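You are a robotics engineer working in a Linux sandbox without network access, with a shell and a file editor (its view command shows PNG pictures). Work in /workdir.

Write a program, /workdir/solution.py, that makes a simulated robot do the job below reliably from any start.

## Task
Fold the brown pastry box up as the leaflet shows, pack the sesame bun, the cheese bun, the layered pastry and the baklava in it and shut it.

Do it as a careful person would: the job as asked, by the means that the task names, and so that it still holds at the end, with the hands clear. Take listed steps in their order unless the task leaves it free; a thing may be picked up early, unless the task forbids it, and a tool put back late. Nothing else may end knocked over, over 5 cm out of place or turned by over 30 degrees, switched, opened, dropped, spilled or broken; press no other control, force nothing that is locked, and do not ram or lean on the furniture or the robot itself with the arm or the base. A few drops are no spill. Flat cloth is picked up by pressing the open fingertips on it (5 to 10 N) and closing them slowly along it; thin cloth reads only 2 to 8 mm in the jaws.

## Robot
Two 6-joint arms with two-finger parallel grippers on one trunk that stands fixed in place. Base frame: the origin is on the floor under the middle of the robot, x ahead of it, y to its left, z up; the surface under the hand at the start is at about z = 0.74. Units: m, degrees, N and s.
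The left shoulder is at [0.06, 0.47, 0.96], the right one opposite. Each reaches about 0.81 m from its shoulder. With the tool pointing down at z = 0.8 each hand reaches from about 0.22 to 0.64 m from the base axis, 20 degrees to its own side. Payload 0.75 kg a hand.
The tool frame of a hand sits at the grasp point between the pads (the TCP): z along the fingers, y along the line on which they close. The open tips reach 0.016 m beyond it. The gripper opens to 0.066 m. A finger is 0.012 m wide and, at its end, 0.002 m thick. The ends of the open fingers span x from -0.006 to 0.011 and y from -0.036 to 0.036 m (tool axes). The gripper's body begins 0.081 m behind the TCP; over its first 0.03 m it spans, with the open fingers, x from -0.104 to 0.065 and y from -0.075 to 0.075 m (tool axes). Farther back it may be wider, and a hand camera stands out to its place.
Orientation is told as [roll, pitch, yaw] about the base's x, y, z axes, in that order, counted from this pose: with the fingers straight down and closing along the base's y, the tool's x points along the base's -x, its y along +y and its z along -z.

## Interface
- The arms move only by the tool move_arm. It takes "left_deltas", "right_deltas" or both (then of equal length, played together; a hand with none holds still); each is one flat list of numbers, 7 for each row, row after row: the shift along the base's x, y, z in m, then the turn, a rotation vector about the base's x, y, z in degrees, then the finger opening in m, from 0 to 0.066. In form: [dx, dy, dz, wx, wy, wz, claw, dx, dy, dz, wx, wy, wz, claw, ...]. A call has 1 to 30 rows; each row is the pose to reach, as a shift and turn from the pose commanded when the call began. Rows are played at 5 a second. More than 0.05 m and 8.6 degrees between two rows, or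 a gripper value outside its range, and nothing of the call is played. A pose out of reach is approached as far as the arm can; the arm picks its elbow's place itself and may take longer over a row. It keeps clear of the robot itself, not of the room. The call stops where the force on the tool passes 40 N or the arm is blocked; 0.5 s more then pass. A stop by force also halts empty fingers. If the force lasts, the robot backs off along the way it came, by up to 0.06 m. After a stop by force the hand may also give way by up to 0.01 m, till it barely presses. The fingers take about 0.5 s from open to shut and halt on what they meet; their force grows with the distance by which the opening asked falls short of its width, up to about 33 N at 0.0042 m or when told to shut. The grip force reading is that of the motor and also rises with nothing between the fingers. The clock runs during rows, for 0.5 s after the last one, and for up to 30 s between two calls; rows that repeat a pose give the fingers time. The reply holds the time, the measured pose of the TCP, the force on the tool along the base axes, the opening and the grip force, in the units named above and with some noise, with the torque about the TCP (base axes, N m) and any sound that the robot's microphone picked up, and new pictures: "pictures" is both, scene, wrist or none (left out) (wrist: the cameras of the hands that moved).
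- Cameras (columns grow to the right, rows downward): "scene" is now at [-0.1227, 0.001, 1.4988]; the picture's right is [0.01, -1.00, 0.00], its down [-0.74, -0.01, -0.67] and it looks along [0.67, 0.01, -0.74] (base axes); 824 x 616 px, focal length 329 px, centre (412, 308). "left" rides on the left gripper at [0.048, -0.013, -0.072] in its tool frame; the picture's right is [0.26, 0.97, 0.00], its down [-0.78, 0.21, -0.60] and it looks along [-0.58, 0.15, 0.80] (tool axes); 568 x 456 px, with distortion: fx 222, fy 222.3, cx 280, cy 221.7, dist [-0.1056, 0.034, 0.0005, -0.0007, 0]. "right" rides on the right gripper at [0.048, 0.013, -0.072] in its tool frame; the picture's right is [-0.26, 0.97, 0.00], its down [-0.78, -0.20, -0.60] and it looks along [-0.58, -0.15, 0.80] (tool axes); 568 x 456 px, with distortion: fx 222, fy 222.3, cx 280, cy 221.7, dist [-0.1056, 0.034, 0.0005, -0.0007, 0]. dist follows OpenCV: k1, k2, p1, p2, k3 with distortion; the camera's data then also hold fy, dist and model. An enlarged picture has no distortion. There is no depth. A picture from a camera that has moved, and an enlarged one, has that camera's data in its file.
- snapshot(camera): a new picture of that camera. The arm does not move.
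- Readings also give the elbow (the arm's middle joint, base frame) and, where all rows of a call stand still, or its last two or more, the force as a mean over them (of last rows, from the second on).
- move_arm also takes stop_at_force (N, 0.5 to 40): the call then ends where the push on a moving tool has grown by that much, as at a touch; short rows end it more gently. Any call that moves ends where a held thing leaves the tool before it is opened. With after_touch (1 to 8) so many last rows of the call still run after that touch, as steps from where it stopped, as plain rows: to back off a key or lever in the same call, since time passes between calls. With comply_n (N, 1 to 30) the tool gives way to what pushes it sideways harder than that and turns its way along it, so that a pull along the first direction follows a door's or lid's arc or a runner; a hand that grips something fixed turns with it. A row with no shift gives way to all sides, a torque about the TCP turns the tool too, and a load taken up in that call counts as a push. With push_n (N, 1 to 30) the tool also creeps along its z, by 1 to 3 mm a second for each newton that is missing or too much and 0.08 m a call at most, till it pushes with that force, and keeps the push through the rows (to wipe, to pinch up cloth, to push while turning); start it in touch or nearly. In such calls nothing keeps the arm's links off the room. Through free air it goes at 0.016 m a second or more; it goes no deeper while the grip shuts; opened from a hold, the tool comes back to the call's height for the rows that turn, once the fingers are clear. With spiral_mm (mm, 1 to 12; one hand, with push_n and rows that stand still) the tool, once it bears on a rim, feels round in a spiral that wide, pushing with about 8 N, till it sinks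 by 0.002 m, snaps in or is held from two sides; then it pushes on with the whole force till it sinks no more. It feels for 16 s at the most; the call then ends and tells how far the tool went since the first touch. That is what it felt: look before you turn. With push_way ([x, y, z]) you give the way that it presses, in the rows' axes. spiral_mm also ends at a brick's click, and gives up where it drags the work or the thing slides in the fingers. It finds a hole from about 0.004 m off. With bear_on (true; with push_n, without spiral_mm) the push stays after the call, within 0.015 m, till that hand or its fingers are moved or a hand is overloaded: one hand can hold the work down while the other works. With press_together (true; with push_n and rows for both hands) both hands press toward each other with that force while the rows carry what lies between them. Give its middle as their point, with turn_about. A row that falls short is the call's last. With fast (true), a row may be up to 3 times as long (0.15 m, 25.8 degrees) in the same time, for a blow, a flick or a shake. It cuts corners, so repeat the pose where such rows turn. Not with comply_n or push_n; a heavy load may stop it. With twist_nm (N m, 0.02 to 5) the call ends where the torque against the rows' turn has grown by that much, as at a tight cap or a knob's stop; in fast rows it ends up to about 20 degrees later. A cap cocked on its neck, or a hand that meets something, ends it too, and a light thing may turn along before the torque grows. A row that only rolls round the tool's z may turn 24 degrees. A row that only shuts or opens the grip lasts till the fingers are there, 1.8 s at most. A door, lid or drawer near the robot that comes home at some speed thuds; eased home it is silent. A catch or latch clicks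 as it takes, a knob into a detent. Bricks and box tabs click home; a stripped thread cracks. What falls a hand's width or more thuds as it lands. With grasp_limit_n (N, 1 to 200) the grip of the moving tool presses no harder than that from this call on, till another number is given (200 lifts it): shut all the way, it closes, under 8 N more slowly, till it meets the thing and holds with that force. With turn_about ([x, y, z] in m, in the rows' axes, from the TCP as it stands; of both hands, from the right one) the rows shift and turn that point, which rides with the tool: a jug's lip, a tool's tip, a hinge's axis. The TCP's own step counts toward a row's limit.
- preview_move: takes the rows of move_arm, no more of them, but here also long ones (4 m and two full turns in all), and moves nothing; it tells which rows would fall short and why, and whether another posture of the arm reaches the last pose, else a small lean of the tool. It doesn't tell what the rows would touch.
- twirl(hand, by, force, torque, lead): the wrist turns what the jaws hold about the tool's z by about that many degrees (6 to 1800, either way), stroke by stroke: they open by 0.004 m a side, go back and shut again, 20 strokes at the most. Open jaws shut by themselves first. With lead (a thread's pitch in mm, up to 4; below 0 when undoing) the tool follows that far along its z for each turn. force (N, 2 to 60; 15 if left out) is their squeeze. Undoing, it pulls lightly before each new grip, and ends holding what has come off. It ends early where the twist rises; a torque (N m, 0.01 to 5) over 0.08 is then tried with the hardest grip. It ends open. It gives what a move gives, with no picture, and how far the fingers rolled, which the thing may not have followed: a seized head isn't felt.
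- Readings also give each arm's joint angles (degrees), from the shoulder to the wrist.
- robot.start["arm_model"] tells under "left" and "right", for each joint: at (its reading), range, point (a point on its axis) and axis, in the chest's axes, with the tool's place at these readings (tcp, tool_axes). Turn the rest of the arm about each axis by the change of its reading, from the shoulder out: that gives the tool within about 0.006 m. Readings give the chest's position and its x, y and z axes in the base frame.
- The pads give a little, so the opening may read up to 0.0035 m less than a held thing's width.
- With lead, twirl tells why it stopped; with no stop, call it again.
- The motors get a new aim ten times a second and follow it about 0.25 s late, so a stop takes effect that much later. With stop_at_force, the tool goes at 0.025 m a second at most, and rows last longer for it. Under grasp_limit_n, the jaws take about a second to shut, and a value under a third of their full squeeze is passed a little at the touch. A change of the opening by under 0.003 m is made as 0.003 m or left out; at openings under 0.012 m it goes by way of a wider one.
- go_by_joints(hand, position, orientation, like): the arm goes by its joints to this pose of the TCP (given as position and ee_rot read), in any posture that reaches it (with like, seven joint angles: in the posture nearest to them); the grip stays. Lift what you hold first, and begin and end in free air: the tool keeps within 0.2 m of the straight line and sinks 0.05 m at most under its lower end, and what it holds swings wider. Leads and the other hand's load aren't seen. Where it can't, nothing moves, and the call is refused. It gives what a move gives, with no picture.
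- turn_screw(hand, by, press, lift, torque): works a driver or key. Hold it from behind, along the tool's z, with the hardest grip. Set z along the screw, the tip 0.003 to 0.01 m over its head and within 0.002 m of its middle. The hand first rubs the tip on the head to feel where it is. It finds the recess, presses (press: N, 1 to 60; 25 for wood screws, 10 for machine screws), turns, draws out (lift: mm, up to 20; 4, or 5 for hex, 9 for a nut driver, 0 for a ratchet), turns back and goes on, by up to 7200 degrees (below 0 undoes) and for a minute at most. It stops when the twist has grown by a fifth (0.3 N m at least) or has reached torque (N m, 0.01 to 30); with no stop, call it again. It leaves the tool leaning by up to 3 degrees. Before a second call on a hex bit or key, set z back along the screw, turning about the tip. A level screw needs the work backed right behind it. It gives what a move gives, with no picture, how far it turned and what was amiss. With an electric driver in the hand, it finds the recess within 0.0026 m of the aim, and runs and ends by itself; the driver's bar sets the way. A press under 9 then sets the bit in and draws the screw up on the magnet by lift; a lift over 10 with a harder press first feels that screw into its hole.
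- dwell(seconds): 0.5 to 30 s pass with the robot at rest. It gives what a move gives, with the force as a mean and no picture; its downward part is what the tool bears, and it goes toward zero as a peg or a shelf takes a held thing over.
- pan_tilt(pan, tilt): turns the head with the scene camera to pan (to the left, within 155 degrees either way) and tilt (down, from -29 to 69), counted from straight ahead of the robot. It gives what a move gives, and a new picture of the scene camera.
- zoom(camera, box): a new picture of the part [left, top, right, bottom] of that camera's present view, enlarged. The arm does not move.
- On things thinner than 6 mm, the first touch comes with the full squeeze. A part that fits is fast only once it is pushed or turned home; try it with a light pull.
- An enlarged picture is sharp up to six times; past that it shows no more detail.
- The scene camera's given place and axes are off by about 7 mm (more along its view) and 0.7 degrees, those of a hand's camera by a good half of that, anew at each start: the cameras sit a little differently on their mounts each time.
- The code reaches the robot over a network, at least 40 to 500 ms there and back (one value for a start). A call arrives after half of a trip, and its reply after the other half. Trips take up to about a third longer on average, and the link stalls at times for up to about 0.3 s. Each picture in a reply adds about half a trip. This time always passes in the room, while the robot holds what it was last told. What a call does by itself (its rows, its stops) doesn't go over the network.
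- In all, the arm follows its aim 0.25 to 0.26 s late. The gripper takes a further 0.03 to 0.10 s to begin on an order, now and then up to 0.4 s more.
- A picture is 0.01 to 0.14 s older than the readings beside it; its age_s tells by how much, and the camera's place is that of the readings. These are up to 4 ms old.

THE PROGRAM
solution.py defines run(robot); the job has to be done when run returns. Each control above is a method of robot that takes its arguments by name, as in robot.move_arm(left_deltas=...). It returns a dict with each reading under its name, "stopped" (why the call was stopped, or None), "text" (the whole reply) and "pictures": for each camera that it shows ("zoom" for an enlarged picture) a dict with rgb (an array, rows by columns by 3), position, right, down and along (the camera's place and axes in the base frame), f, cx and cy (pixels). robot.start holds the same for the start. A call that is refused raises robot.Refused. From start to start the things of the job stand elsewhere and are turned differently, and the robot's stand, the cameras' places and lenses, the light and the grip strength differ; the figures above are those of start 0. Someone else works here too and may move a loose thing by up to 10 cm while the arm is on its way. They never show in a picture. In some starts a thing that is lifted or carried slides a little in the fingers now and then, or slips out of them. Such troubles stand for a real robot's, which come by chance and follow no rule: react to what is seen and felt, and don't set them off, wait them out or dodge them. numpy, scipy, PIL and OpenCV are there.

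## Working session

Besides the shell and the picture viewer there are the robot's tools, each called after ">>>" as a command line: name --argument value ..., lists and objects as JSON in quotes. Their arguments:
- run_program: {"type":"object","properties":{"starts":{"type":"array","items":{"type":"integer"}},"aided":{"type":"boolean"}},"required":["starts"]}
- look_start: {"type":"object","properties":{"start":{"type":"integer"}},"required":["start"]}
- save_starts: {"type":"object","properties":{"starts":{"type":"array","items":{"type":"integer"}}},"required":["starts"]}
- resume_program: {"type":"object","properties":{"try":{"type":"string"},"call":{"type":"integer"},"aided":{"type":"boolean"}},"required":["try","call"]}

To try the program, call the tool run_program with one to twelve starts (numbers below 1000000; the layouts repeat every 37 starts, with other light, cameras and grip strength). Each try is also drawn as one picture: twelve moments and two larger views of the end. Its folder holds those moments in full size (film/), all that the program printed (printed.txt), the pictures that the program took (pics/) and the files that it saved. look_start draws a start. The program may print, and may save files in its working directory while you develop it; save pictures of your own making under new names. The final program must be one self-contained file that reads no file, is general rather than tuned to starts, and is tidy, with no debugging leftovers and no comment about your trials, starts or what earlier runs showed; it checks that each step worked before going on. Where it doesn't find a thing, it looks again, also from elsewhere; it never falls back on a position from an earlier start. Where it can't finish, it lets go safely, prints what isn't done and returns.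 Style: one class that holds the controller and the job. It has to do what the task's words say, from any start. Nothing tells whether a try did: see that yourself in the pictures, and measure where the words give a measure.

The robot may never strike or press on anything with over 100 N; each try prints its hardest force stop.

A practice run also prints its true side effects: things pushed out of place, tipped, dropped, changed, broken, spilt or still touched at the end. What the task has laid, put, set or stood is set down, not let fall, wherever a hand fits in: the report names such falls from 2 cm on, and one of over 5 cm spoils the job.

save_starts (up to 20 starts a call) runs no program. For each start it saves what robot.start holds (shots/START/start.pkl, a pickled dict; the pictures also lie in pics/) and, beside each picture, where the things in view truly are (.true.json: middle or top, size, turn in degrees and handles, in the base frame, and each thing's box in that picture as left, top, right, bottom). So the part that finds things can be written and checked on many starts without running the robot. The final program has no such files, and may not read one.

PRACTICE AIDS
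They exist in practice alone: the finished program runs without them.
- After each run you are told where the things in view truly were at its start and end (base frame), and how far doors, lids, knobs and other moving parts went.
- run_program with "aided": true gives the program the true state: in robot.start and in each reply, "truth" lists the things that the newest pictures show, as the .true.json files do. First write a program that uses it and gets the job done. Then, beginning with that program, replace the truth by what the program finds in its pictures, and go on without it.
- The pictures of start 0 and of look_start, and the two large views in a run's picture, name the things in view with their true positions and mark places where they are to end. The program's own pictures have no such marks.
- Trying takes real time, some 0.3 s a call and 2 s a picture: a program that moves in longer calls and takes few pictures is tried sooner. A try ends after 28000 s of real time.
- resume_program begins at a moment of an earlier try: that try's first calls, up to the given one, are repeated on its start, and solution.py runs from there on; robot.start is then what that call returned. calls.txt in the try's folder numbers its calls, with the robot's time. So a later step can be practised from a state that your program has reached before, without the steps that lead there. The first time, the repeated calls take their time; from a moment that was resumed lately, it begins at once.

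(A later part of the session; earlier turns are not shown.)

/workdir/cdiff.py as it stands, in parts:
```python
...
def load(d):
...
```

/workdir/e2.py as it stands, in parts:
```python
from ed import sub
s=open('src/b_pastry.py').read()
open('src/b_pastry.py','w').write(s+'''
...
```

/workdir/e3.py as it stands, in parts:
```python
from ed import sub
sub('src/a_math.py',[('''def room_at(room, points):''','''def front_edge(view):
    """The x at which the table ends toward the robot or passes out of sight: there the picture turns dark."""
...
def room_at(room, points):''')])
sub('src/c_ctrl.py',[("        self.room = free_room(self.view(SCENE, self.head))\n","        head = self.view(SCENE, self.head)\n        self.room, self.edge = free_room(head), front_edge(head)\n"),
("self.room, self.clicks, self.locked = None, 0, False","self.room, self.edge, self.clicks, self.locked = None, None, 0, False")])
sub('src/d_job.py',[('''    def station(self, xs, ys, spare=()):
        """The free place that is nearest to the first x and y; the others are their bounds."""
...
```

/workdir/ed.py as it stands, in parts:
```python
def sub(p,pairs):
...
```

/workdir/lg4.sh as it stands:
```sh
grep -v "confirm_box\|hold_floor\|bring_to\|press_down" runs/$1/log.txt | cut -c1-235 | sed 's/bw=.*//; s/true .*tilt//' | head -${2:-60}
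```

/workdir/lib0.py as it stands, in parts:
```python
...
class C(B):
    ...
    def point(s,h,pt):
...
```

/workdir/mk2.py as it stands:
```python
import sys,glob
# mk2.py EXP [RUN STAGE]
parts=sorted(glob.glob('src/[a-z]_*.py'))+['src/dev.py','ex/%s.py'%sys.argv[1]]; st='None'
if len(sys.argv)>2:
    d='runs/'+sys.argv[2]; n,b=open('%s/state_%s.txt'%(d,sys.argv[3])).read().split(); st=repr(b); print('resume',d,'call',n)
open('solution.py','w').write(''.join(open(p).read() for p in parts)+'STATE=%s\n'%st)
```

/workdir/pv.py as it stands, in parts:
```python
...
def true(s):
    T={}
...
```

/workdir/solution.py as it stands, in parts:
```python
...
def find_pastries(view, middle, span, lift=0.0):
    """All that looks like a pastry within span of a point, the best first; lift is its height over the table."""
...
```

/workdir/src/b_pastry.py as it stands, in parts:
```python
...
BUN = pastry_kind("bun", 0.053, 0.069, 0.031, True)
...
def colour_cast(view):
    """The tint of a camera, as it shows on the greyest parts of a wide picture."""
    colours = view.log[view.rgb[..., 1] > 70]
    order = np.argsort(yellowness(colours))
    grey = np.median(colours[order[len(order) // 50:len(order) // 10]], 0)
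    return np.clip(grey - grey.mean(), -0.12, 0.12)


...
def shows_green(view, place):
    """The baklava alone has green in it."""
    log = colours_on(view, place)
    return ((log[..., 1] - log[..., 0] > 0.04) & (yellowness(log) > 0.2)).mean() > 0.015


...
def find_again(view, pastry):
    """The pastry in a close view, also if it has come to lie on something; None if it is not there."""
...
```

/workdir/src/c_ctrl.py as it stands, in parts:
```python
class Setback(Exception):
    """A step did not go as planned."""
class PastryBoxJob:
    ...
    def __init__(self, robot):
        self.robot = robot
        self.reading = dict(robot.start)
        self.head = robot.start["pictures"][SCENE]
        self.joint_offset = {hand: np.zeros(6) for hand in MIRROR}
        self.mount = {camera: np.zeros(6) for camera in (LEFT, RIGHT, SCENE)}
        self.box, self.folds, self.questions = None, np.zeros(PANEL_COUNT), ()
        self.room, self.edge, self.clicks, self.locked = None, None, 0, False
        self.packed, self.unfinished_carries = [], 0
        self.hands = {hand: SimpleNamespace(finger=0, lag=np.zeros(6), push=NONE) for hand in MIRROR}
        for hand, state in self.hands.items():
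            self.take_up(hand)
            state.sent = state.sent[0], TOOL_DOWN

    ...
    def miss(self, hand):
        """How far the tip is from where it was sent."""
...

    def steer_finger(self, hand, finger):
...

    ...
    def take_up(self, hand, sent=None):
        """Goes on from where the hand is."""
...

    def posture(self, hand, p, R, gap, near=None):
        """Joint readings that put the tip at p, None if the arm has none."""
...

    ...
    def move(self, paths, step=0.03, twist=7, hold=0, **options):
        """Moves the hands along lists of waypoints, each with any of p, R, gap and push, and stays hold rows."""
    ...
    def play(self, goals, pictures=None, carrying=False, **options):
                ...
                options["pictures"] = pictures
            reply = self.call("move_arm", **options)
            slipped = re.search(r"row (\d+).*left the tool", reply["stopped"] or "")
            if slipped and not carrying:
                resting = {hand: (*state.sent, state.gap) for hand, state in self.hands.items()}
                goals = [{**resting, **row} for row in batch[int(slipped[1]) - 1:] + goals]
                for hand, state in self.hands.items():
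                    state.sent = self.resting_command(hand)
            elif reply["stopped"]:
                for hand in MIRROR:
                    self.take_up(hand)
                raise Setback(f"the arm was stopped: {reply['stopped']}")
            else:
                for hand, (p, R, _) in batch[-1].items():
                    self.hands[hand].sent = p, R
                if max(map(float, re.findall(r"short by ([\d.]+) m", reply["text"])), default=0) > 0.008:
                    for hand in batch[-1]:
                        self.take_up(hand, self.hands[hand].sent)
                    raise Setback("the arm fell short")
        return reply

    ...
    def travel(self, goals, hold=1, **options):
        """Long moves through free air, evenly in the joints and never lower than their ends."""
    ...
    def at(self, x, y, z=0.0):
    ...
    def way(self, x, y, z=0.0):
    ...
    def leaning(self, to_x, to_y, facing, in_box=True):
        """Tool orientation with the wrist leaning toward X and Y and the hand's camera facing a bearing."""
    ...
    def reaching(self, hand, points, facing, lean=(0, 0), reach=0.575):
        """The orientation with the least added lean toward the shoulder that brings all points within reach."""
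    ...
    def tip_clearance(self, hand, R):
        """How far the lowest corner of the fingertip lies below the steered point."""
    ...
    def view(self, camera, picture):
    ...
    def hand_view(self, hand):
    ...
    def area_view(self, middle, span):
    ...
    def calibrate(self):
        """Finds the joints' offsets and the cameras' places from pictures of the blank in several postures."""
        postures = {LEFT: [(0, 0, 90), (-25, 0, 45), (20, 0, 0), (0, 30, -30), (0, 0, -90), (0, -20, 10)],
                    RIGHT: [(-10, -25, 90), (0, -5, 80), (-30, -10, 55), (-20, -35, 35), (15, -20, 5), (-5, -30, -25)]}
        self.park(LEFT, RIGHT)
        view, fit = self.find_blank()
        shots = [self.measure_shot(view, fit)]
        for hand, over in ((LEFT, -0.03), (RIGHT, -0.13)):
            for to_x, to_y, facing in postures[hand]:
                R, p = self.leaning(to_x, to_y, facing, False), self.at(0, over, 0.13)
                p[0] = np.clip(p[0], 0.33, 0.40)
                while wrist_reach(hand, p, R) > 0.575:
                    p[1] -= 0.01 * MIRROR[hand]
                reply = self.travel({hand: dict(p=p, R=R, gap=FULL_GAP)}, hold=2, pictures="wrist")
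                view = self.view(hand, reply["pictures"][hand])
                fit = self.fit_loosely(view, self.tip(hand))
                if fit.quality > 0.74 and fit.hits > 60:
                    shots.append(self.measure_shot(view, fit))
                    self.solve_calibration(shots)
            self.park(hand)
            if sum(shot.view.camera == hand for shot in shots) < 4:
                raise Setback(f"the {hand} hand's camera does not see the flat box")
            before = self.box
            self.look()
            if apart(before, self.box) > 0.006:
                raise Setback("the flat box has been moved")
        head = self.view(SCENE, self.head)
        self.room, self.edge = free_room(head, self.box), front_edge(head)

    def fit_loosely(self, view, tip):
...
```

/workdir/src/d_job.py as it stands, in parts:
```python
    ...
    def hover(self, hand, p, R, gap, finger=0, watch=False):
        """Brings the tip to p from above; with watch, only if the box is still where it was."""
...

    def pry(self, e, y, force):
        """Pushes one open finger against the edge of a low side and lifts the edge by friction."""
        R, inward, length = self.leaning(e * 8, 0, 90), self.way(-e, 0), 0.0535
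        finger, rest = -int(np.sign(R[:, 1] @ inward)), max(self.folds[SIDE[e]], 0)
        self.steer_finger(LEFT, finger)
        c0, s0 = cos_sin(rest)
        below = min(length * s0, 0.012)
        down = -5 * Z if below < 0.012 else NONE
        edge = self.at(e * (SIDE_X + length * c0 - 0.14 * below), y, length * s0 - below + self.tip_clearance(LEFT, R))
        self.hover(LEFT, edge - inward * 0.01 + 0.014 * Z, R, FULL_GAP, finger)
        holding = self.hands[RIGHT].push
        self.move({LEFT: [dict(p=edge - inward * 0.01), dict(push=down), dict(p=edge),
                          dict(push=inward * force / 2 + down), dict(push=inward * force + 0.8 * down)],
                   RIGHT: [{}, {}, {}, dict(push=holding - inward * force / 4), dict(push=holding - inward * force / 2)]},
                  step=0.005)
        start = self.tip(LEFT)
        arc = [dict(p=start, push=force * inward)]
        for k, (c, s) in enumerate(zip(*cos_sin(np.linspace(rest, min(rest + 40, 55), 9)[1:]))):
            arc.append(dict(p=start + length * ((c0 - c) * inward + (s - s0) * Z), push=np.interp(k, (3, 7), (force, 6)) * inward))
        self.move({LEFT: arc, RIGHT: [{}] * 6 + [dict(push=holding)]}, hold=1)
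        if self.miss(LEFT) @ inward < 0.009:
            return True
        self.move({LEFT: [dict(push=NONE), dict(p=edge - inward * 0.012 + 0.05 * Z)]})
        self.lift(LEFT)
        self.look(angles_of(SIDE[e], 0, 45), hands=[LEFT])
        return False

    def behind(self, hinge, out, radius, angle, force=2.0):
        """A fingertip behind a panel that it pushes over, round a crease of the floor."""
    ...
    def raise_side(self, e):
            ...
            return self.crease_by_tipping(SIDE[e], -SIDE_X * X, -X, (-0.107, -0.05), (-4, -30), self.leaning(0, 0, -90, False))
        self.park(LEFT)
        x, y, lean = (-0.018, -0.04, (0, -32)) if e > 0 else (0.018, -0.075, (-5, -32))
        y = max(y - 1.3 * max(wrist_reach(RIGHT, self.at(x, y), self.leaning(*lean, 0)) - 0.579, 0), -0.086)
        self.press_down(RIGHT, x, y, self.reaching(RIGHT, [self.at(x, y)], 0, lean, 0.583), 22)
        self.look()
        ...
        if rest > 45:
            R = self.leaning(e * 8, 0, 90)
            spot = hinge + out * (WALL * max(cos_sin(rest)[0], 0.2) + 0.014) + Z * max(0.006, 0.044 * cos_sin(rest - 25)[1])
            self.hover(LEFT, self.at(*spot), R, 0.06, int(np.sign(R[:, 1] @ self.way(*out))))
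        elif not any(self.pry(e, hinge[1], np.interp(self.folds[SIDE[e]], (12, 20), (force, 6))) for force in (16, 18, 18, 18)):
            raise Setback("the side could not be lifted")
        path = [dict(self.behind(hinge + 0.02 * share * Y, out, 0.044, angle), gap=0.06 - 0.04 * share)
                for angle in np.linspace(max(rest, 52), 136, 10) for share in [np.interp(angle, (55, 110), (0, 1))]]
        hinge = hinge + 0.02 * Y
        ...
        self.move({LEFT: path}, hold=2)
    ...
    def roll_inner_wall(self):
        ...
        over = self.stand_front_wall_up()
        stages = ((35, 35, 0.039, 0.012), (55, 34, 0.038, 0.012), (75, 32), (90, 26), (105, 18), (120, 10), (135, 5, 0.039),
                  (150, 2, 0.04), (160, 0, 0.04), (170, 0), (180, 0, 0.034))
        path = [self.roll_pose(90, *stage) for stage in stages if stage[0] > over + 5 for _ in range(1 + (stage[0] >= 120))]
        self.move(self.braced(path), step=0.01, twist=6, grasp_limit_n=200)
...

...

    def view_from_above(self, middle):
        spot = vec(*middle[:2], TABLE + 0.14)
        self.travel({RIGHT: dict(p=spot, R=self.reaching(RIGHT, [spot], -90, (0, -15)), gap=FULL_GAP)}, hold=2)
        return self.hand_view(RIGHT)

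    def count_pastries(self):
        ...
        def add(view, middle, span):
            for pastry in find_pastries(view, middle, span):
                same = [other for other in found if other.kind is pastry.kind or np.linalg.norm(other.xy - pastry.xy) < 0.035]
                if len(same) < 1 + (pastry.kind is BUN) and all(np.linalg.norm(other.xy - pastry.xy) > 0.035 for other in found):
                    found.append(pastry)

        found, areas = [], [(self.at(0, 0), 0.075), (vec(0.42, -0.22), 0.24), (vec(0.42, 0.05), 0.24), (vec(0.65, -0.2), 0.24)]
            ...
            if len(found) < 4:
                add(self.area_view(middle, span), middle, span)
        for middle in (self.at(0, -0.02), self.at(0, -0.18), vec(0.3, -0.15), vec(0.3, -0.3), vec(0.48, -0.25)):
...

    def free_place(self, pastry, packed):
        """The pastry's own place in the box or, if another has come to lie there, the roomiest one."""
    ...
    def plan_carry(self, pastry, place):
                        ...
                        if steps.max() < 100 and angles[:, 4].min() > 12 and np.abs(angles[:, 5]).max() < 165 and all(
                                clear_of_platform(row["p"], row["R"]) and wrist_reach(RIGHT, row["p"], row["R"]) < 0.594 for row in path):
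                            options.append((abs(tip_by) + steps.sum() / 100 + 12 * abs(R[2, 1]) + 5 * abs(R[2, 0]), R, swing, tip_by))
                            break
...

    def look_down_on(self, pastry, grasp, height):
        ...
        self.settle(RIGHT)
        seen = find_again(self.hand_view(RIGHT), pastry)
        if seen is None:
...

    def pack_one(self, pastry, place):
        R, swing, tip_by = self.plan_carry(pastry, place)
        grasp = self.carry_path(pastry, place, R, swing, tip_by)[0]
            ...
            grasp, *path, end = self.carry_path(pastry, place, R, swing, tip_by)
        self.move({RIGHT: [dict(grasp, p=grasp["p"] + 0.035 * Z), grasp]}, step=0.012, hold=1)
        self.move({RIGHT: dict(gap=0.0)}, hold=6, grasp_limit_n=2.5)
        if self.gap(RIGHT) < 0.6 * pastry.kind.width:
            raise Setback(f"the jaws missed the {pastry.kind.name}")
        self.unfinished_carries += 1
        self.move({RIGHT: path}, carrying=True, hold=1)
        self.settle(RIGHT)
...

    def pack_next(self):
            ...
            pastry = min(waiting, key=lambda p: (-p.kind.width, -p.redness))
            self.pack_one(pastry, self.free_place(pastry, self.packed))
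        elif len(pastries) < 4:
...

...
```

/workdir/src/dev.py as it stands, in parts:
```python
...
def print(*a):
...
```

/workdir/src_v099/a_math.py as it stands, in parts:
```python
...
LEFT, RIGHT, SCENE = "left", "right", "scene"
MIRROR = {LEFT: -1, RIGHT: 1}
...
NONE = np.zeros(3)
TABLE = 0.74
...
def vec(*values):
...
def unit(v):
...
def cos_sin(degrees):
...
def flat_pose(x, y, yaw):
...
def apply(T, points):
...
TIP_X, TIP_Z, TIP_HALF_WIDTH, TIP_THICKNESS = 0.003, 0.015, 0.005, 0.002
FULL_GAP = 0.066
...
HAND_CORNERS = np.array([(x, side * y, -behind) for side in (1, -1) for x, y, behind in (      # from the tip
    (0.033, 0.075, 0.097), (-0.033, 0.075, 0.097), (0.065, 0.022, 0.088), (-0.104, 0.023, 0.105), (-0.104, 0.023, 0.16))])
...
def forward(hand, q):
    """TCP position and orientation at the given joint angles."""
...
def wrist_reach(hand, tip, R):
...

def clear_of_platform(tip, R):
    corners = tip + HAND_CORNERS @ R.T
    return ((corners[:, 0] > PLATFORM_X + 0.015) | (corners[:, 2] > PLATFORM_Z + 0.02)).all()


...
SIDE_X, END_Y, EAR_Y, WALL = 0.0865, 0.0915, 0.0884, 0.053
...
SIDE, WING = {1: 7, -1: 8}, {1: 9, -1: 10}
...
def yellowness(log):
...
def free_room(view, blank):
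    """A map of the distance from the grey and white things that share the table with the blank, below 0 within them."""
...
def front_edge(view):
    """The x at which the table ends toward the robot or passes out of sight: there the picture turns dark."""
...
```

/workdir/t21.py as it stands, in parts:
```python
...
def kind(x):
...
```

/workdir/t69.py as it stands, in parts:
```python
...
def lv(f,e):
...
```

```bash
cd /workdir && cat t69.py; cat t68.py | head -40; cat zl.py; cat pv.py
```

```text
from pv import *
import sys
D=pickle.load(open('t64.pkl','rb'))
def lv(f,e):
    v=load(f); v.pose=v.told@nudge(e['mount'][SCENE]); return v
u,_,w_=np.linalg.svd(np.array([[-0.26,0.97,0.0],[-0.78,-0.20,-0.60],[-0.58,-0.15,0.80]]).T); M=rigid(u@w_,(0.048,0.013,-0.072))
def lh(f,e):
    v=load(f); T=v.told@np.linalg.inv(M); q=inverse(RIGHT,T[:3,3],T[:3,:3])
    true,told=(rigid(*forward(RIGHT,q+o)[::-1]) for o in (e['jo'][RIGHT],0)); v.pose=true@np.linalg.inv(told)@v.told@nudge(e['mount'][RIGHT]); v.tcp=T[:3,3]; return v
N=(('sesame bun',BUN),('cheese bun',BUN),('layered pastry',LAYERED),('baklava',BAKLAVA))
if __name__=='__main__':
  S=[]
  for e in D:
    h=lv(sorted(glob.glob(e['d']+'/pics/*_scene.png'))[1],e); c=colour_cast(h)
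    v=lv(e['C'][0][1],e); v.log=v.log-c
    P=[max((fit_pastry(v,k,vec(*(e['T'][n]['centre'][:2]+e['off']+s),e['T'][n]['yaw'],0)) for s in((0,0),(-.005,0),(.005,0))),key=lambda f:f.match) for n,k in N]
    S+=[(e['d'],'pan',i,colours_on(v,vec(*p.xy,0,0)),c,p.match) for i,p in enumerate(P)]
    z=[a for a,b in e['C'] if json.load(open(a.replace('png','json')))['f']>2400]
    w=lv(z[-1],e); F=find_pastries(w,(.35,.1),.075); F=sorted(F[:4],key=lambda f:(-f.kind.width,-f.redness)); w.log=w.log-c
    if len(F)==4: S+=[(e['d'],'box',i,colours_on(w,vec(*p.xy,0,0)),c,p.match) for i,p in enumerate(F)]
    n=int(e['C'][0][1][-12:-9])
    for f in [f for f in sorted(glob.glob(e['d']+'/pics/*_right.png')) if int(f[-13:-10])>n]:
        v=lh(f,e); i=np.argmin([np.linalg.norm(p.xy-v.tcp[:2]) for p in P])
        if np.linalg.norm(P[i].xy-v.tcp[:2])<.025 and v.tcp[2]<.86:
            m0=fit_pastry(v,P[i].kind,vec(*P[i].xy,P[i].yaw,0)).match
            ch=colour_cast(v); v.log=v.log-ch; p=fit_pastry(v,P[i].kind,vec(*P[i].xy,P[i].yaw,0))
            if p.match>.75: S.append((e['d'],'hand',i,colours_on(v,vec(*p.xy,0,0)),ch,p.match,m0))
  pickle.dump(S,open('t69.pkl','wb'))
from pv import *
import sys
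D=pickle.load(open('t64.pkl','rb'))
def lv(f,e):
    v=load(f); v.pose=v.told@nudge(e['mount'][SCENE]); return v
N=(('sesame bun',BUN),('cheese bun',BUN),('layered pastry',LAYERED),('baklava',BAKLAVA))
R=[];Q=[]
def stat(v,xy):
    log=colours_on(v,vec(*xy,0,0)); h=log[...,1]-log[...,0]; h=np.where(yellowness(log)>.2,h,-1)
    return np.percentile(h,98.5),np.percentile(h,98.5)-np.median(h),np.mean(log@vec(1,-1,0))
for e in D:
    h=lv(sorted(glob.glob(e['d']+'/pics/*_scene.png'))[1],e); c=colour_cast(h)
    v=lv(e['C'][0][1],e); v.log=v.log-c
    P=[max((fit_pastry(v,k,vec(*(e['T'][n]['centre'][:2]+e['off']+s),e['T'][n]['yaw'],0)) for s in((0,0),(-.005,0),(.005,0))),key=lambda f:f.match).xy for n,k in N]
    z=[a for a,b in e['C'] if json.load(open(a.replace('png','json')))['f']>2400]
    w=lv(z[-1],e); F=find_pastries(w,(.35,.1),.075); F=sorted(F[:4],key=lambda f:(-f.kind.width,-f.redness)); w.log=w.log-c
    row=[]
    for wb in (1,0):
        row.append([stat(v,p) for p in P]+([stat(w,f.xy) for f in F] if len(F)==4 else [(np.nan,)*3]*4)); v.log=v.log+c; w.log=w.log+c
    R.append(row)
R=np.array(R); pickle.dump(R,open('t68.pkl','wb')); np.set_printoptions(precision=2)
for wb in (0,1):
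  for s,n in enumerate(('p98.5','rel','red')):
    print('wb' if wb==0 else 'raw',n,'min',np.nanmin(R[:,wb,:,s],0),'max',np.nanmax(R[:,wb,:,s],0))
import sys,glob,json
def zooms(d):
    out=[]
    for f in sorted(glob.glob(d+'/pics/*_zoom.json')):
        out.append((f.replace('.json','.png'),json.load(open(f))['f']))
    return out
def counts(d):
    z=zooms(d); return [(z[i][0],z[i+1][0] if i+1<len(z) and 700<z[i+1][1]<1300 else None) for i in range(len(z)) if z[i][1]>2000]
if __name__=='__main__':
    print([(f[-12:-9],round(x)) for f,x in zooms(sys.argv[1])][-60:])
from hm import *
import json,pickle
def load(path):
    j=json.load(open(path.replace('.png','.json'))); j=dict(j); j['rgb']=cv2.imread(path)[...,::-1].copy()
    for k,a in (('f','focal'),('f','fx')):
        if k not in j and a in j: j[k]=j[a]
    return make_view(j)
def kept(v):
    w=make_view(dict(rgb=cv2.imdecode(v['png'],1),position=v['pose'][:3,3],right=v['pose'][:3,0],down=v['pose'][:3,1],along=v['pose'][:3,2],f=v['focal'][0],fy=v['focal'][1],cx=v['centre'][0]+.5,cy=v['centre'][1]+.5,dist=v['lens'])); return w
def true(s):
    T={}
    for f in glob.glob(f'shots/{s}/pics/*.true.json'):
        j=json.load(open(f)); j=j if isinstance(j,list) else j.get('things',j)
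        for t in j: T[t['name']]=t
    return T
def start(s): return make_view(pickle.load(open(f'shots/{s}/start.pkl','rb'))['pictures']['scene'])
```

```bash
cd /workdir && cat > p111.py <<'EOF'
from ed import sub
sub('src/a_math.py',[('''def clear_of_platform(tip, R):
    corners = tip + HAND_CORNERS @ R.T
''','''def clear_of_platform(hand, q):
    p, R = forward(hand, q)
    corners = p + (HAND_CORNERS + TIP_Z * Z) @ R.T
''')])
sub('src/b_pastry.py',[('''    """The tint of a camera, as it shows on the greyest parts of a wide picture."""
    colours = view.log[view.rgb[..., 1] > 70]
    order = np.argsort(yellowness(colours))
    grey = np.median(colours[order[len(order) // 50:len(order) // 10]], 0)
    return np.clip(grey - grey.mean(), -0.12, 0.12)
''','''    """How yellow a camera shows the greyest parts of a wide picture."""
    return np.clip(np.percentile(np.r_[yellowness(view.log[view.rgb[..., 1] > 70]), 0], 6), -0.2, 0.2)


def footprint(pastry):
    return apply(flat_pose(*pastry.xy, pastry.yaw), pastry.kind.points)


def distance_from(things, points):
    """The least distance, seen from above, between points and the convex things; below 0 within one of them."""
    outlines = [cv2.convexHull(thing[:, :2].astype(np.float32)) for thing in things]
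    return min(-cv2.pointPolygonTest(outline, point[:2].tolist(), True) for outline in outlines for point in points)
'''),('(yellowness(log) > 0.2)).mean() > 0.015','(yellowness(log) > 0.3)).mean() > 0.015')])
sub('src/c_ctrl.py',[('''        self.room, self.edge, self.clicks, self.locked = None, None, 0, False
        self.packed, self.unfinished_carries = [], 0
''','''        self.room, self.edge, self.cast, self.clicks, self.locked = None, None, 0.0, 0, False
        self.taken, self.packed, self.unfinished_carries = [], [], 0
'''),('''            elif reply["stopped"]:
                for hand in MIRROR:
                    self.take_up(hand)
                raise Setback(f"the arm was stopped: {reply['stopped']}")
''','''            elif reply["stopped"] or "robot's body" in reply["text"]:
                for hand in MIRROR:
                    self.take_up(hand)
                raise Setback(f"the arm was stopped: {reply['stopped'] or 'it would have met the robot'}")
'''),('''        self.room, self.edge = free_room(head, self.box), front_edge(head)
''','''        self.room, self.edge, self.cast = free_room(head, self.box), front_edge(head), colour_cast(head)
''')])
sub('src/d_job.py',[('''    def pry(self, e, y, force):
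        """Pushes one open finger against the edge of a low side and lifts the edge by friction."""
        R, inward, length = self.leaning(e * 8, 0, 90), self.way(-e, 0), 0.0535
        finger, rest = -int(np.sign(R[:, 1] @ inward)), max(self.folds[SIDE[e]], 0)
        self.steer_finger(LEFT, finger)
        c0, s0 = cos_sin(rest)
        below = min(length * s0, 0.012)
        down = -5 * Z if below < 0.012 else NONE
        edge = self.at(e * (SIDE_X + length * c0 - 0.14 * below), y, length * s0 - below + self.tip_clearance(LEFT, R))
        self.hover(LEFT, edge - inward * 0.01 + 0.014 * Z, R, FULL_GAP, finger)
''','''    def outside(self, e, p, gap):
        """Steers the finger that is outside a side; gives a tool that leans outward as far as the robot's platform lets it."""
        self.steer_finger(LEFT, int(np.sign(self.leaning(0, 0, 90)[:, 1] @ self.way(e, 0))))
        for lean in range(8, -9, -2):
            R = self.leaning(e * lean, 0, 90)
            q = self.posture(LEFT, p, R, gap)
            if q is None or clear_of_platform(LEFT, q):
                break
        return R

    def pry(self, e, y, force):
        """Pushes one open finger against the edge of a low side and lifts the edge by friction."""
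        inward, length, rest = self.way(-e, 0), 0.0535, max(self.folds[SIDE[e]], 0)
        c0, s0 = cos_sin(rest)
        below = min(length * s0, 0.012)
        down = -5 * Z if below < 0.012 else NONE
        edge = self.at(e * (SIDE_X + length * c0 - 0.14 * below), y, length * s0 - below)
        R = self.outside(e, edge - inward * 0.01, FULL_GAP)
        edge += self.tip_clearance(LEFT, R) * Z
        self.hover(LEFT, edge - inward * 0.01 + 0.014 * Z, R, FULL_GAP, self.hands[LEFT].finger)
'''),('''            R = self.leaning(e * 8, 0, 90)
            spot = hinge + out * (WALL * max(cos_sin(rest)[0], 0.2) + 0.014) + Z * max(0.006, 0.044 * cos_sin(rest - 25)[1])
            self.hover(LEFT, self.at(*spot), R, 0.06, int(np.sign(R[:, 1] @ self.way(*out))))
''','''            spot = self.at(*(hinge + out * (WALL * max(cos_sin(rest)[0], 0.2) + 0.014) + Z * max(0.006, 0.044 * cos_sin(rest - 25)[1])))
            self.hover(LEFT, spot, self.outside(e, spot, 0.06), 0.06, self.hands[LEFT].finger)
'''),('''        path = [dict(self.behind(hinge + 0.02 * share * Y, out, 0.044, angle), gap=0.06 - 0.04 * share)
''','''        path = [dict(self.behind(hinge + 0.02 * share * Y, out, 0.044, angle), R=self.leaning(e * 8, 0, 90), gap=0.06 - 0.04 * share)
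'''),('''        stages = ((35, 35, 0.039, 0.012), (55, 34, 0.038, 0.012), (75, 32), (90, 26), (105, 18), (120, 10), (135, 5, 0.039),
                  (150, 2, 0.04), (160, 0, 0.04), (170, 0), (180, 0, 0.034))
''','''        stages = ((35, 35, 0.041, 0.012), (55, 34, 0.041, 0.012), (75, 32, 0.04), (90, 26, 0.041), (105, 18, 0.042), (120, 10, 0.042),
                  (135, 5, 0.042), (150, 2, 0.042), (160, 0, 0.041), (170, 0), (180, 0, 0.034))
'''),('''    def view_from_above(self, middle):
        spot = vec(*middle[:2], TABLE + 0.14)
        self.travel({RIGHT: dict(p=spot, R=self.reaching(RIGHT, [spot], -90, (0, -15)), gap=FULL_GAP)}, hold=2)
        return self.hand_view(RIGHT)
''','''    def untinted(self, view):
        view.log[..., 2] += self.cast if view.camera == SCENE else colour_cast(view)
        return view

    def view_from_above(self, middle):
        spot = vec(*middle[:2], TABLE + 0.14)
        self.travel({RIGHT: dict(p=spot, R=self.reaching(RIGHT, [spot], -90, (0, -15)), gap=FULL_GAP)}, hold=2)
        return self.untinted(self.hand_view(RIGHT))
'''),('''                same = [other for other in found if other.kind is pastry.kind or np.linalg.norm(other.xy - pastry.xy) < 0.035]
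                if len(same) < 1 + (pastry.kind is BUN) and all(np.linalg.norm(other.xy - pastry.xy) > 0.035 for other in found):
                    found.append(pastry)
''','''                same = [other for other in found + [pastry] if other.kind is pastry.kind]
                possible = len(same) <= 1 + (pastry.kind is BUN) and sum(map(self.lies_in_box, same)) <= self.taken.count(pastry.kind.name)
                if possible and all(np.linalg.norm(other.xy - pastry.xy) > 0.035 for other in found):
                    found.append(pastry)
'''),('add(self.area_view(middle, span), middle, span)','add(self.untinted(self.area_view(middle, span)), middle, span)'),
('''                                clear_of_platform(row["p"], row["R"]) and wrist_reach(RIGHT, row["p"], row["R"]) < 0.594 for row in path):
''','''                                clear_of_platform(RIGHT, q) and wrist_reach(RIGHT, row["p"], row["R"]) < 0.594 for q, row in zip(postures, path)):
'''),('seen = find_again(self.hand_view(RIGHT), pastry)','seen = find_again(self.untinted(self.hand_view(RIGHT)), pastry)'),
('''    def pack_one(self, pastry, place):
''','''    def way_down(self, pastry, grasp, others):
        """Where a finger would land on another pastry or the box, the jaws come down narrower or off one end, and slide up."""
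        def merit(row):
            corners = [(x, side * (row["gap"] / 2 + y), 0) for side in (1, -1) for x in (-0.009, 0, 0.009) for y in (0, 0.004)]
            q = self.posture(RIGHT, row["p"], row["R"], row["gap"])
            if q is None or not clear_of_platform(RIGHT, q):
                return -1
            room = distance_from(things, row["p"] + np.array(corners) @ row["R"].T)
            return min(room, 0.005) - 0.03 * np.linalg.norm(row["p"] - grasp["p"]) + 0.01 * row["gap"]

        things = [footprint(other) for other in others] + [np.array([self.at(x, y) for x in (-0.092, 0.092) for y in (-0.097, 0.097)])]
        along = unit(np.cross(grasp["R"][:, 1], Z))
        rows = [dict(grasp, p=grasp["p"] + shift * along, gap=gap) for gap in (FULL_GAP, min(pastry.kind.width + 0.013, FULL_GAP))
                for shift in sorted(np.linspace(-0.06, 0.06, 25), key=abs) if abs(shift) < 0.001 or pastry.lift < 0.012]
        row = max(rows, key=merit)
        return [dict(row, p=row["p"] + 0.035 * Z), row] + [grasp] * bool(np.linalg.norm(row["p"] - grasp["p"]) > 0.001)

    def pack_one(self, pastry, place, others):
'''),('''        self.move({RIGHT: [dict(grasp, p=grasp["p"] + 0.035 * Z), grasp]}, step=0.012, hold=1)
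''','''        self.move({RIGHT: self.way_down(pastry, grasp, others)}, step=0.012, hold=1)
        if self.miss(RIGHT)[2] > 0.007:
            raise Setback(f"a finger has landed on something beside the {pastry.kind.name}")
'''),('''        self.unfinished_carries += 1
''','''        self.taken.append(pastry.kind.name)
        self.unfinished_carries += 1
'''),('self.pack_one(pastry, self.free_place(pastry, self.packed))','self.pack_one(pastry, self.free_place(pastry, self.packed), [other for other in waiting if other is not pastry])')])
EOF
python3 p111.py && cat src/[a-z]_*.py > /tmp/s.py && python3 -m pyflakes /tmp/s.py 2>/dev/null; cat hm.py; cat ex/full.py; grep -n "pack_one" runs/09[0-8]*/log.txt | grep "g 6[0-9]" | sed 's/.*err \[//; s/\].*//' | awk '{print $3}' | sort -n | awk '{a[NR]=$1} END{print NR,a[1],a[int(NR/2)],a[NR-3],a[NR-2],a[NR-1],a[NR]}'; python3 - <<'EOF'
import pickle
D=pickle.load(open('/workdir/t64.pkl','rb')) if 0 else None
import json,glob
for f in glob.glob('/workdir/shots/0/pics/*scene.true.json'):
    j=json.load(open(f)); j=j if isinstance(j,list) else j.get('things',j)
    for t in j:
        if 'pan' in t['name']: print(t)
EOF
```

```text
# dev: offline hand model + clearance checks
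import glob,numpy as np
from scipy.spatial import cKDTree
exec(''.join(open(p).read() for p in sorted(glob.glob('src/[a-z]_*.py'))))
np.set_printoptions(precision=1,suppress=True,linewidth=200)
def blk(x,y,z,h=0.006):
    g=np.stack(np.meshgrid(*[np.linspace(a,b,max(2,int((b-a)/h)+1)) for a,b in (x,y,z)],indexing='ij'),-1)
    m=np.ones(g.shape[:3],bool); m[1:-1,1:-1,1:-1]=False; return g[m]
BODY=np.vstack([blk((-.033,.033),(-.075,.075),(-.125,-.097)),blk((-.035,.035),(-.035,.035),(-.24,-.125)),blk((-.104,-.06),(-.023,.023),(-.16,-.105)),blk((-.06,-.03),(-.02,.02),(-.175,-.15)),blk((.04,.065),(-.022,.022),(-.11,-.088))])
def fingers(gap):
    out=[]
    for d in np.arange(0,.097,.004):
        w=min(.005+d*.3,.028); t=min(.002+d*.42,.024)
        for s in (1,-1):
            out+= [(x,s*(gap/2+y),-d) for x in np.linspace(-w,w,2+int(w/.003)) for y in (0,t)]
    return np.array(out)
def cloud(p,R,gap,finger=0,body=False):
    pts=BODY if body else np.vstack([BODY,fingers(gap)])
    return p+(pts-[0,finger*gap/2,0])@R.T
def dist(a,b): return cKDTree(a).query(b)[0].min()
def job(x=.36,y=.17,yaw=0):
    b=PastryBoxJob.__new__(PastryBoxJob); b.box=flat_pose(x,y,yaw); b.folds=np.zeros(15); b.joint_offset={h:np.zeros(6) for h in MIRROR}
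    b.hands={h:SimpleNamespace(finger=0) for h in MIRROR}; return b
def card(b,folds=None,only=None):
    P=panel_poses(b.box,b.folds if folds is None else folds); g=np.stack(np.meshgrid(np.arange(-.14,.14,.003),np.arange(-.21,.37,.003)),-1).reshape(-1,2); l=panel_at(g)
    return np.vstack([apply(P[i],np.c_[g[l==i],np.zeros((l==i).sum())]) for i in (only or range(15))])
def qq(b,h,p,R,gap=0):
    q=b.posture(h,p,R,gap); return None if q is None else np.round(np.degrees(q)).astype(int)
def experiment(b):
    steps=b.steps()
    for i in range(getattr(b,'k',0),len(steps)):
        b.k=i; b.mark('s%d'%i)
        try: steps[i][1]()
        except Setback as e:
            print('FAILED',steps[i][0],e); b.let_go(); b.glance('end'); return
    b.k=len(steps); b.mark('end'); b.glance('end'); print('DONE t',b.reading['t'])
130 -5.1 -0.1 2. 2. 2. 2.6
{'name': 'pastry pan', 'centre': [0.558, -0.183, 0.744], 'size': [0.17, 0.22, 0.009], 'yaw': 80.0, 'tilt': 0, 'foot_top_z': [0.74, 0.749], 'box': [439, 279, 499, 339]}
```

```bash
cd /workdir && python3 - <<'EOF'
from ed import sub
sub('src/d_job.py',[('dict(grasp, p=grasp["p"] + shift * along, gap=gap) for gap in (FULL_GAP, min(pastry.kind.width + 0.013, FULL_GAP))\n','dict(grasp, p=grasp["p"] + shift * along + 0.06 * abs(shift) * Z, gap=gap)\n                for gap in (FULL_GAP, min(pastry.kind.width + 0.013, FULL_GAP))\n')])
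EOF
cat > t71.py <<'EOF'
from t69 import *
from multiprocessing import Pool
def one(e):
    h=lv(sorted(glob.glob(e['d']+'/pics/*_scene.png'))[1],e); c=colour_cast(h)
    v=lv(e['C'][0][1],e); v.log[...,2]+=c
    F=find_pastries(v,(.42,-.22),.24)
    def lab(f):
        d,n=min((np.linalg.norm(f.xy-e['T'][n]['centre'][:2]-e['off']),n) for n,k in N)
        return ('' if d<.012 and dict(N)[n] is f.kind else 'X')+f.kind.name[:3]+'%.2f'%f.match
    w=lv(e['C'][0][0],e); w.log[...,2]+=c; G=find_pastries(w,(.35,.1),.075)
    z=[a for a,b in e['C'] if json.load(open(a.replace('png','json')))['f']>2400]
    w=lv(z[-1],e); w.log[...,2]+=c; H=find_pastries(w,(.35,.1),.075)
    rooms=[]
    for f in F[:4]:
        pts=apply(flat_pose(*f.xy,f.yaw),np.array([(s*(.033+y),x,0) for s in(1,-1) for x in(-.009,0,.009) for y in(0,.004)]))
        rooms.append(round(1e3*distance_from([footprint(o) for o in F[:4] if o is not f],pts)))
    return '%s %.2f '%(e['d'][5:].replace('start',''),c)+' '.join(map(lab,F[:6]))+' | '+' '.join('%s%.2f'%(f.kind.name[:3],f.match) for f in G[:2])+' | '+' '.join('%s%.2f'%(f.kind.name[:3],f.match) for f in H[:5])+' '+str(rooms)
with Pool(4) as p:
    for l in p.map(one,D): print(l)
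EOF
nproc; time python3 t71.py; python3 mk2.py r24g 100_start24 s3; echo "F0=(20,0,0)" >> solution.py
```

```text
2
082_41 -0.04 bak0.95 bun0.94 bun0.94 lay0.91 |  | bun0.71 bun0.71 lay0.69 bak0.67 [19, 13, 27, 10]
082_46 -0.07 bak0.95 bun0.95 bun0.94 lay0.90 |  | bak0.73 bun0.72 bun0.71 lay0.70 [20, 27, 22, 18]
082_53 0.01 bun0.95 bun0.93 lay0.92 bak0.88 |  | bun0.71 lay0.71 bak0.66 bun0.62 [22, 27, 19, 20]
082_54 -0.03 bun0.93 bak0.93 bun0.93 lay0.90 |  | lay0.71 bun0.70 bak0.69 bun0.69 [26, 19, 22, 19]
082_55 -0.05 bun0.96 bun0.94 bak0.93 lay0.84 |  | bak0.71 bun0.69 bun0.68 lay0.64 [22, 26, 19, 19]
082_56 0.03 bak0.95 bun0.94 bun0.94 lay0.92 |  | bun0.69 bak0.69 lay0.64 lay0.57 [20, 27, 22, 18]
089_37 -0.01 bun0.87 bak0.86 bun0.84 lay0.65 Xlay0.56 |  | bun0.68 bak0.64 bun0.62 lay0.57 [23, 20, 27, 20]
089_39 -0.00 bak0.98 bun0.96 bun0.96 lay0.93 Xlay0.59 |  | lay0.72 bun0.72 bak0.63 bun0.62 [20, 23, 27, 20]
089_40 -0.02 bak0.98 bun0.97 bun0.95 lay0.80 |  | lay0.70 bun0.67 bak0.67 bun0.60 [19, 22, 26, 19]
089_43 0.08 bak0.97 bun0.95 bun0.93 lay0.92 |  | bak0.74 bun0.72 bun0.70 lay0.66 [19, 26, 23, 20]
089_45 -0.01 bak0.96 bun0.95 bun0.94 lay0.93 |  | bun0.72 bun0.70 lay0.67 bak0.63 [19, 26, 22, 19]
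089_47 -0.01 bun0.96 bun0.94 bak0.93 lay0.93 |  | lay0.70 bun0.69 bak0.67 bun0.66 bun0.55 [27, 22, 20, 19]
089_48 0.01 bun0.97 bun0.96 bak0.95 lay0.88 |  | bak0.74 bun0.72 bun0.72 lay0.71 [23, 26, 19, 20]
089_49 0.05 bak0.97 bun0.91 bun0.91 lay0.77 |  | bak0.74 bun0.72 bun0.71 lay0.71 [19, 26, 23, 20]
089_51 0.05 bak0.97 bun0.95 bun0.94 lay0.91 |  | bun0.70 lay0.70 bak0.67 bun0.65 [19, 26, 23, 19]
089_52 -0.00 bak0.93 bun0.91 bun0.90 lay0.77 |  | bak0.73 bun0.72 bun0.69 lay0.66 [18, 23, 25, 20]
089_75 -0.12 bak0.96 bun0.95 bun0.93 lay0.93 |  | bun0.72 bun0.71 lay0.71 bak0.62 [19, 22, 27, 19]
090_44 -0.03 bak0.96 bun0.95 bun0.93 lay0.90 Xlay0.63 Xlay0.59 |  | bun0.72 bun0.70 lay0.69 bak0.67 [20, 27, 22, 18]
090_74 0.07 bak0.94 bun0.93 bun0.93 lay0.88 |  | bak0.74 bun0.72 bun0.70 lay0.69 [19, 22, 27, 19]
090_81 0.00 bak0.95 bun0.93 bun0.92 lay0.88 Xlay0.67 Xlay0.60 |  | bun0.71 bun0.70 lay0.69 bak0.67 [20, 27, 22, 18]
090_93 -0.02 bak0.96 bun0.94 bun0.94 lay0.91 |  | bun0.71 bak0.67 bun0.66 lay0.64 [19, 21, 27, 18]
092_113 -0.01 bak0.97 bun0.95 bun0.94 lay0.91 |  | bun0.68 bak0.67 bun0.66 lay0.66 [19, 23, 27, 20]
092_116 0.01 bak0.95 bun0.92 bun0.90 lay0.89 |  | bun0.71 bun0.70 lay0.70 bak0.68 [20, 22, 27, 18]
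092_117 -0.14 bak0.97 bun0.95 bun0.93 lay0.93 |  | bun0.70 lay0.70 bun0.69 bak0.67 [19, 22, 27, 19]
092_122 0.03 bun0.95 bun0.94 bak0.94 lay0.85 |  | bun0.73 bun0.71 lay0.70 bak0.67 [26, 23, 19, 19]
092_127 -0.00 bun0.94 bun0.94 bak0.92 lay0.90 |  | lay0.71 bun0.70 bak0.67 bun0.63 [23, 27, 19, 19]
092_129 -0.01 bak0.93 bun0.93 bun0.93 lay0.89 |  | bak0.73 bun0.72 bun0.70 lay0.66 [19, 26, 22, 19]
093_117 -0.14 bak0.97 bun0.95 bun0.93 lay0.93 |  | bak0.74 bun0.72 bun0.71 lay0.66 [19, 23, 27, 20]
093_122 0.03 bun0.95 bun0.94 bak0.94 lay0.85 |  | bak0.73 bun0.71 lay0.70 bun0.69 [26, 22, 19, 19]
093_150 -0.02 bak0.96 bun0.95 bun0.95 lay0.89 |  | bun0.71 lay0.70 bun0.70 bak0.64 [19, 23, 27, 20]
093_154 -0.05 bak0.97 bun0.94 bun0.93 lay0.92 |  | bun0.72 bun0.71 bak0.69 lay0.68 [19, 23, 27, 20]
093_159 -0.20 bun0.97 bun0.96 bak0.95 lay0.88 |  | bak0.73 bun0.71 lay0.70 bun0.67 [23, 22, 15, 19]
094_122 0.03 bun0.95 bun0.95 bak0.94 lay0.85 |  | lay0.70 bun0.70 bun0.69 bak0.67 [26, 23, 19, 19]
094_153 -0.08 bak0.95 bun0.94 bun0.92 lay0.89 |  | bun0.70 bun0.70 bak0.66 lay0.63 [19, 22, 27, 19]
094_191 0.04 bak0.98 bun0.95 bun0.94 lay0.93 |  | bak0.74 bun0.72 bun0.71 lay0.70 [19, 27, 22, 19]
094_196 -0.01 bun0.97 bun0.97 bak0.95 lay0.90 |  | bak0.74 bun0.73 bun0.70 lay0.69 [23, 26, 19, 19]
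094_198 -0.13 bun0.94 bak0.92 bun0.91 lay0.78 |  | bun0.71 bun0.71 lay0.69 bak0.65 [24, 18, 26, 20]
094_202 0.01 bun0.94 bun0.94 bak0.92 lay0.89 |  | bak0.73 bun0.72 bun0.71 lay0.70 [22, 26, 19, 19]
094_203 0.01 bun0.95 bun0.95 bak0.94 lay0.90 |  | bun0.70 bun0.70 lay0.69 bak0.62 [22, 26, 19, 19]
098_222 0.06 bak0.93 bun0.92 bun0.91 lay0.84 |  | bak0.74 bun0.72 lay0.71 bun0.69 [19, 22, 26, 19]
098_223 -0.08 bak0.96 bun0.94 bun0.94 lay0.93 |  | bun0.71 bun0.70 bak0.67 lay0.67 [19, 22, 27, 19]
098_224 0.03 bak0.97 bun0.96 bun0.96 lay0.91 |  | bun0.71 bun0.69 lay0.68 bak0.67 [19, 23, 26, 20]
098_225 0.06 bak0.97 bun0.94 bun0.94 lay0.80 |  | bun0.70 lay0.67 bun0.67 bak0.66 [19, 22, 26, 18]
098_226 -0.07 bun0.96 bak0.96 bun0.94 lay0.94 |  | bun0.70 lay0.69 bun0.66 bak0.64 [23, 19, 26, 19]
098_229 0.03 bak0.96 bun0.95 bun0.93 lay0.90 Xlay0.62 Xlay0.58 |  | bun0.70 bun0.70 lay0.67 bak0.67 [20, 27, 22, 19]
098_230 0.08 bak0.96 bun0.94 bun0.93 lay0.92 |  | bun0.71 lay0.70 bun0.70 bak0.65 [19, 26, 22, 19]
098_231 -0.02 bak0.95 bun0.95 bun0.94 lay0.91 |  | bun0.71 bun0.70 bak0.67 lay0.64 [20, 27, 22, 18]
098_232 0.12 bun0.95 bak0.93 bun0.93 lay0.91 |  | bun0.71 lay0.70 bak0.68 bun0.67 [27, 20, 22, 19]
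098_234 0.05 bak0.96 bun0.90 bun0.86 lay0.78 |  | bun0.72 lay0.70 bun0.70 bak0.67 [19, 26, 24, 20]
100_24 -0.08 bun0.96 bun0.95 bak0.94 lay0.91 |  | bun0.73 bun0.71 lay0.71 bak0.67 [22, 26, 19, 19]
100_27 -0.20 bun0.95 bak0.93 bun0.93 lay0.91 |  | bun0.72 bak0.71 bun0.71 [23, 19, 27, 19]
100_28 -0.04 bak0.97 bun0.94 bun0.93 lay0.91 |  | bun0.71 lay0.70 bun0.70 bak0.66 [18, 22, 26, 19]
resume runs/100_start24 call 162
real	1m37.061s
user	2m49.882s
sys	0m8.483s
```

>>> resume_program --try "runs/099_start24" --call 179 --aided true

```text
start 24: the program ran to its end; ended at 479 s after 23 calls; force stops 0; side effects: none; picture: runs/111_start24/film.png
truly, at the start (base frame, m): brown pastry box middle [0.403, -0.021, 0.741], turned 15.0 degrees; sesame bun middle [0.332, -0.276, 0.759], turned -139.0 degrees; brown pastry box inside top [0.402, -0.019, 0.743], turned 15.0 degrees; cheese bun middle [0.338, -0.408, 0.759], turned -139.0 degrees; layered pastry middle [0.27, -0.329, 0.757], turned -139.0 degrees; baklava middle [0.4, -0.355, 0.756], turned -139.0 degrees; brown pastry box left side middle [0.293, -0.049, 0.741], turned to 0.0 degrees (shut 90.0, open 0.0); brown pastry box left back ear middle [0.264, 0.065, 0.741], turned to 0.0 degrees (shut 90.0, open 0.0); brown pastry box back wall middle [0.373, 0.094, 0.741], turned to -0.0 degrees (shut 90.0, open 0.0); pastry pan middle [0.335, -0.342, 0.744], turned -139.0 degrees; brown pastry box left front ear middle [0.323, -0.163, 0.741], turned to -0.0 degrees (shut 90.0, open 0.0); brown pastry box front wall middle [0.432, -0.135, 0.741], turned to -0.0 degrees (shut 90.0, open 0.0); brown pastry box left lid wing middle [0.244, 0.181, 0.741], turned to 0.0 degrees (shut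 90.0, open 0.0); brown pastry box wall top middle [0.44, -0.164, 0.741], turned to -0.0 degrees (shut 90.0, open 0.0); brown pastry box lid middle [0.344, 0.203, 0.741], turned to 0.0 degrees (shut 90.0, open 0.0); brown pastry box right side middle [0.512, 0.008, 0.741], turned to 0.0 degrees (shut 90.0, open 0.0)
truly, at the end (base frame, m): brown pastry box middle [0.356, 0.153, 0.741], turned 1.0 degrees; sesame bun middle [0.332, -0.276, 0.759], turned -139.0 degrees; brown pastry box inside top [0.356, 0.155, 0.743], turned 1.0 degrees; cheese bun middle [0.338, -0.408, 0.759], turned -139.0 degrees; layered pastry middle [0.27, -0.329, 0.757], turned -139.0 degrees; baklava middle [0.4, -0.355, 0.756], turned -139.0 degrees; brown pastry box lid flap middle [0.351, 0.492, 0.746], turned to 0.1 degrees (shut 90.0, open 0.0); brown pastry box left lid wing middle [0.25, 0.386, 0.745], turned to 1.3 degrees (shut 90.0, open 0.0); brown pastry box lid middle [0.353, 0.384, 0.745], turned to -1.9 degrees (shut 90.0, open 0.0); pastry pan middle [0.335, -0.342, 0.744], turned -139.0 degrees; brown pastry box right lid wing middle [0.455, 0.389, 0.745], turned to 0.1 degrees (shut 90.0, open 0.0); brown pastry box left back ear middle [0.298, 0.241, 0.768], turned to 88.3 degrees (shut 90.0, open 0.0); brown pastry box back wall middle [0.354, 0.271, 0.743], turned to 2.5 degrees (shut 90.0, open 0.0); red napkin middle [0.579, 0.575, 0.761], its own corners [[0.563, 0.575, 0.751], [0.668, 0.58, 0.741], [0.531, 0.512, 0.752], [0.474, 0.561, 0.741]], 18% lying open; brown pastry box right back ear middle [0.412, 0.243, 0.768], turned to 87.9 degrees (shut 90.0, open 0.0)
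truly, parts that move: brown pastry box left side turns from 90 (shut) to 0 (open) degrees: 0 at the start, 0 to 90 on the way, 90 at the end; brown pastry box left back ear turns from 90 (shut) to 0 (open) degrees: 0 at the start, 0 to 88.4 on the way, 88.3 at the end; brown pastry box back wall turns from 90 (shut) to 0 (open) degrees: -0 at the start, -0 to 2.5 on the way, 2.5 at the end; brown pastry box left front ear turns from 90 (shut) to 0 (open) degrees: -0 at the start, -0 to 89.9 on the way, 89.6 at the end; brown pastry box front wall turns from 90 (shut) to 0 (open) degrees: -0 at the start, -0 to 90.4 on the way, 89.6 at the end; brown pastry box left lid wing turns from 90 (shut) to 0 (open) degrees: 0 at the start, 0 to 1.3 on the way, 1.3 at the end; brown pastry box wall top turns from 90 (shut) to 0 (open) degrees: -0 at the start, -0 to 96.1 on the way, 79.8 at the end; brown pastry box lid turns from 90 (shut) to 0 (open) degrees: 0 at the start, -1.9 to 0 on the way, -1.9 at the end
```

```bash
cd /workdir && sh lg4.sh 111_start24 40; python3 mk2.py r24g 100_start24 s3; echo "F0=(50,30,30)" >> solution.py
```

```text
  > look:experiment [163]  0 est-true [-0.6 -1.7] -0.6 q 0.85 fw=-0.0/20 in=0.0/-2 
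[166] hover:1100 l B [-1.  27.  20.1] err [-0.8  0.8  0.9] F [1.1 0.5 1.1] g 0.7 q [ 31  30 111  41  42  92]
[170] hover:1100 r B [   0.3 -218.2   23.7] err [ 0.3 -1.2 -1.3] F [-0.8 -0.4  1.9] g 11.5 q [ 43  34 108  67  26 -14]
[171] stand_front_wall_up:1412 r B [  4.2 -89.3 101. ] err [ 4.2 -2.4 -0.6] F [-3.8 -6.3  2.3] g 63.7 q [52 37 85 40 32 24]
[171] stand_front_wall_up:1412 l B [-0.3 31.3  4. ] err [-0.3  5.1 -1.2] F [ 0.2  2.6 22.6] g 0.7 q [ 30  32 112  42  40  90]
  > up [172]  0 est-true [-1.6 -5.9] -0.6  fw=86.6/20 top=7.3/0 in=6.3/-2 
STOPPED stopped in row 20 (right hand): the held thing left the tool; the commanded pose is now the measured one []
[174] roll_inner_wall:1425 r B [  0.7 -75.1  23.6] err [0.7 7.4 3.1] F [ 2.8  9.8 -4.9] g 15.8 q [ 71  58  55 -34  58  88]
[174] roll_inner_wall:1425 l B [-0.8 30.5  4.3] err [-0.8  4.3 -0.8] F [ 0.2  2.4 14.7] g 0.4 q [ 31  32 112  42  40  90]
[175] roll_inner_wall:1426 r B [  0.8 -81.7  24. ] err [0.8 0.8 3.5] F [ -5.3 -13.1   6.7] g 8.3 q [ 71  59  54 -33  60  87]
[176] roll_inner_wall:1429 r B [  0.2 -86.   23.2] err [-0.6 -0.2 -0.8] F [ 2.   5.2 -4. ] g 8.6 q [ 71  59  54 -33  60  87]
[177] draw_down:1437 r B [  0.1 -86.1  23.2] err [-0.7 -0.3 -0.8] F [2.3 6.4 0. ] g 8.6 q [ 71  59  54 -33  60  87]
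SOUND ['heard: click, click']
[178] draw_down:1440 r B [  0.7 -85.8  17.7] err [-0.2 -0.   4.7] F [-2.  -3.3 19. ] g 9.0 q [ 71  59  54 -34  59  88]
[179] leave_front_wall:1446 r B [ -0.8 -85.8  15.3] err [-1.6 -1.  -3.7] F [-0.2 -0.  -2.5] g 49.7 q [ 71  60  54 -33  59  87]
SETTLE left [ 3.3 -3.9  7.4]
  > look:check [184]  0 est-true [0.1 0.2] -0.0 q 0.86 fw=89.6?/85 top=79.8?/95 in=99.3?/92 
  > end [185]  0 est-true [0.1 0.2] -0.0  fw=89.6?/85 top=79.8?/95 in=99.3?/92 
DONE 2
resume runs/100_start24 call 162
```

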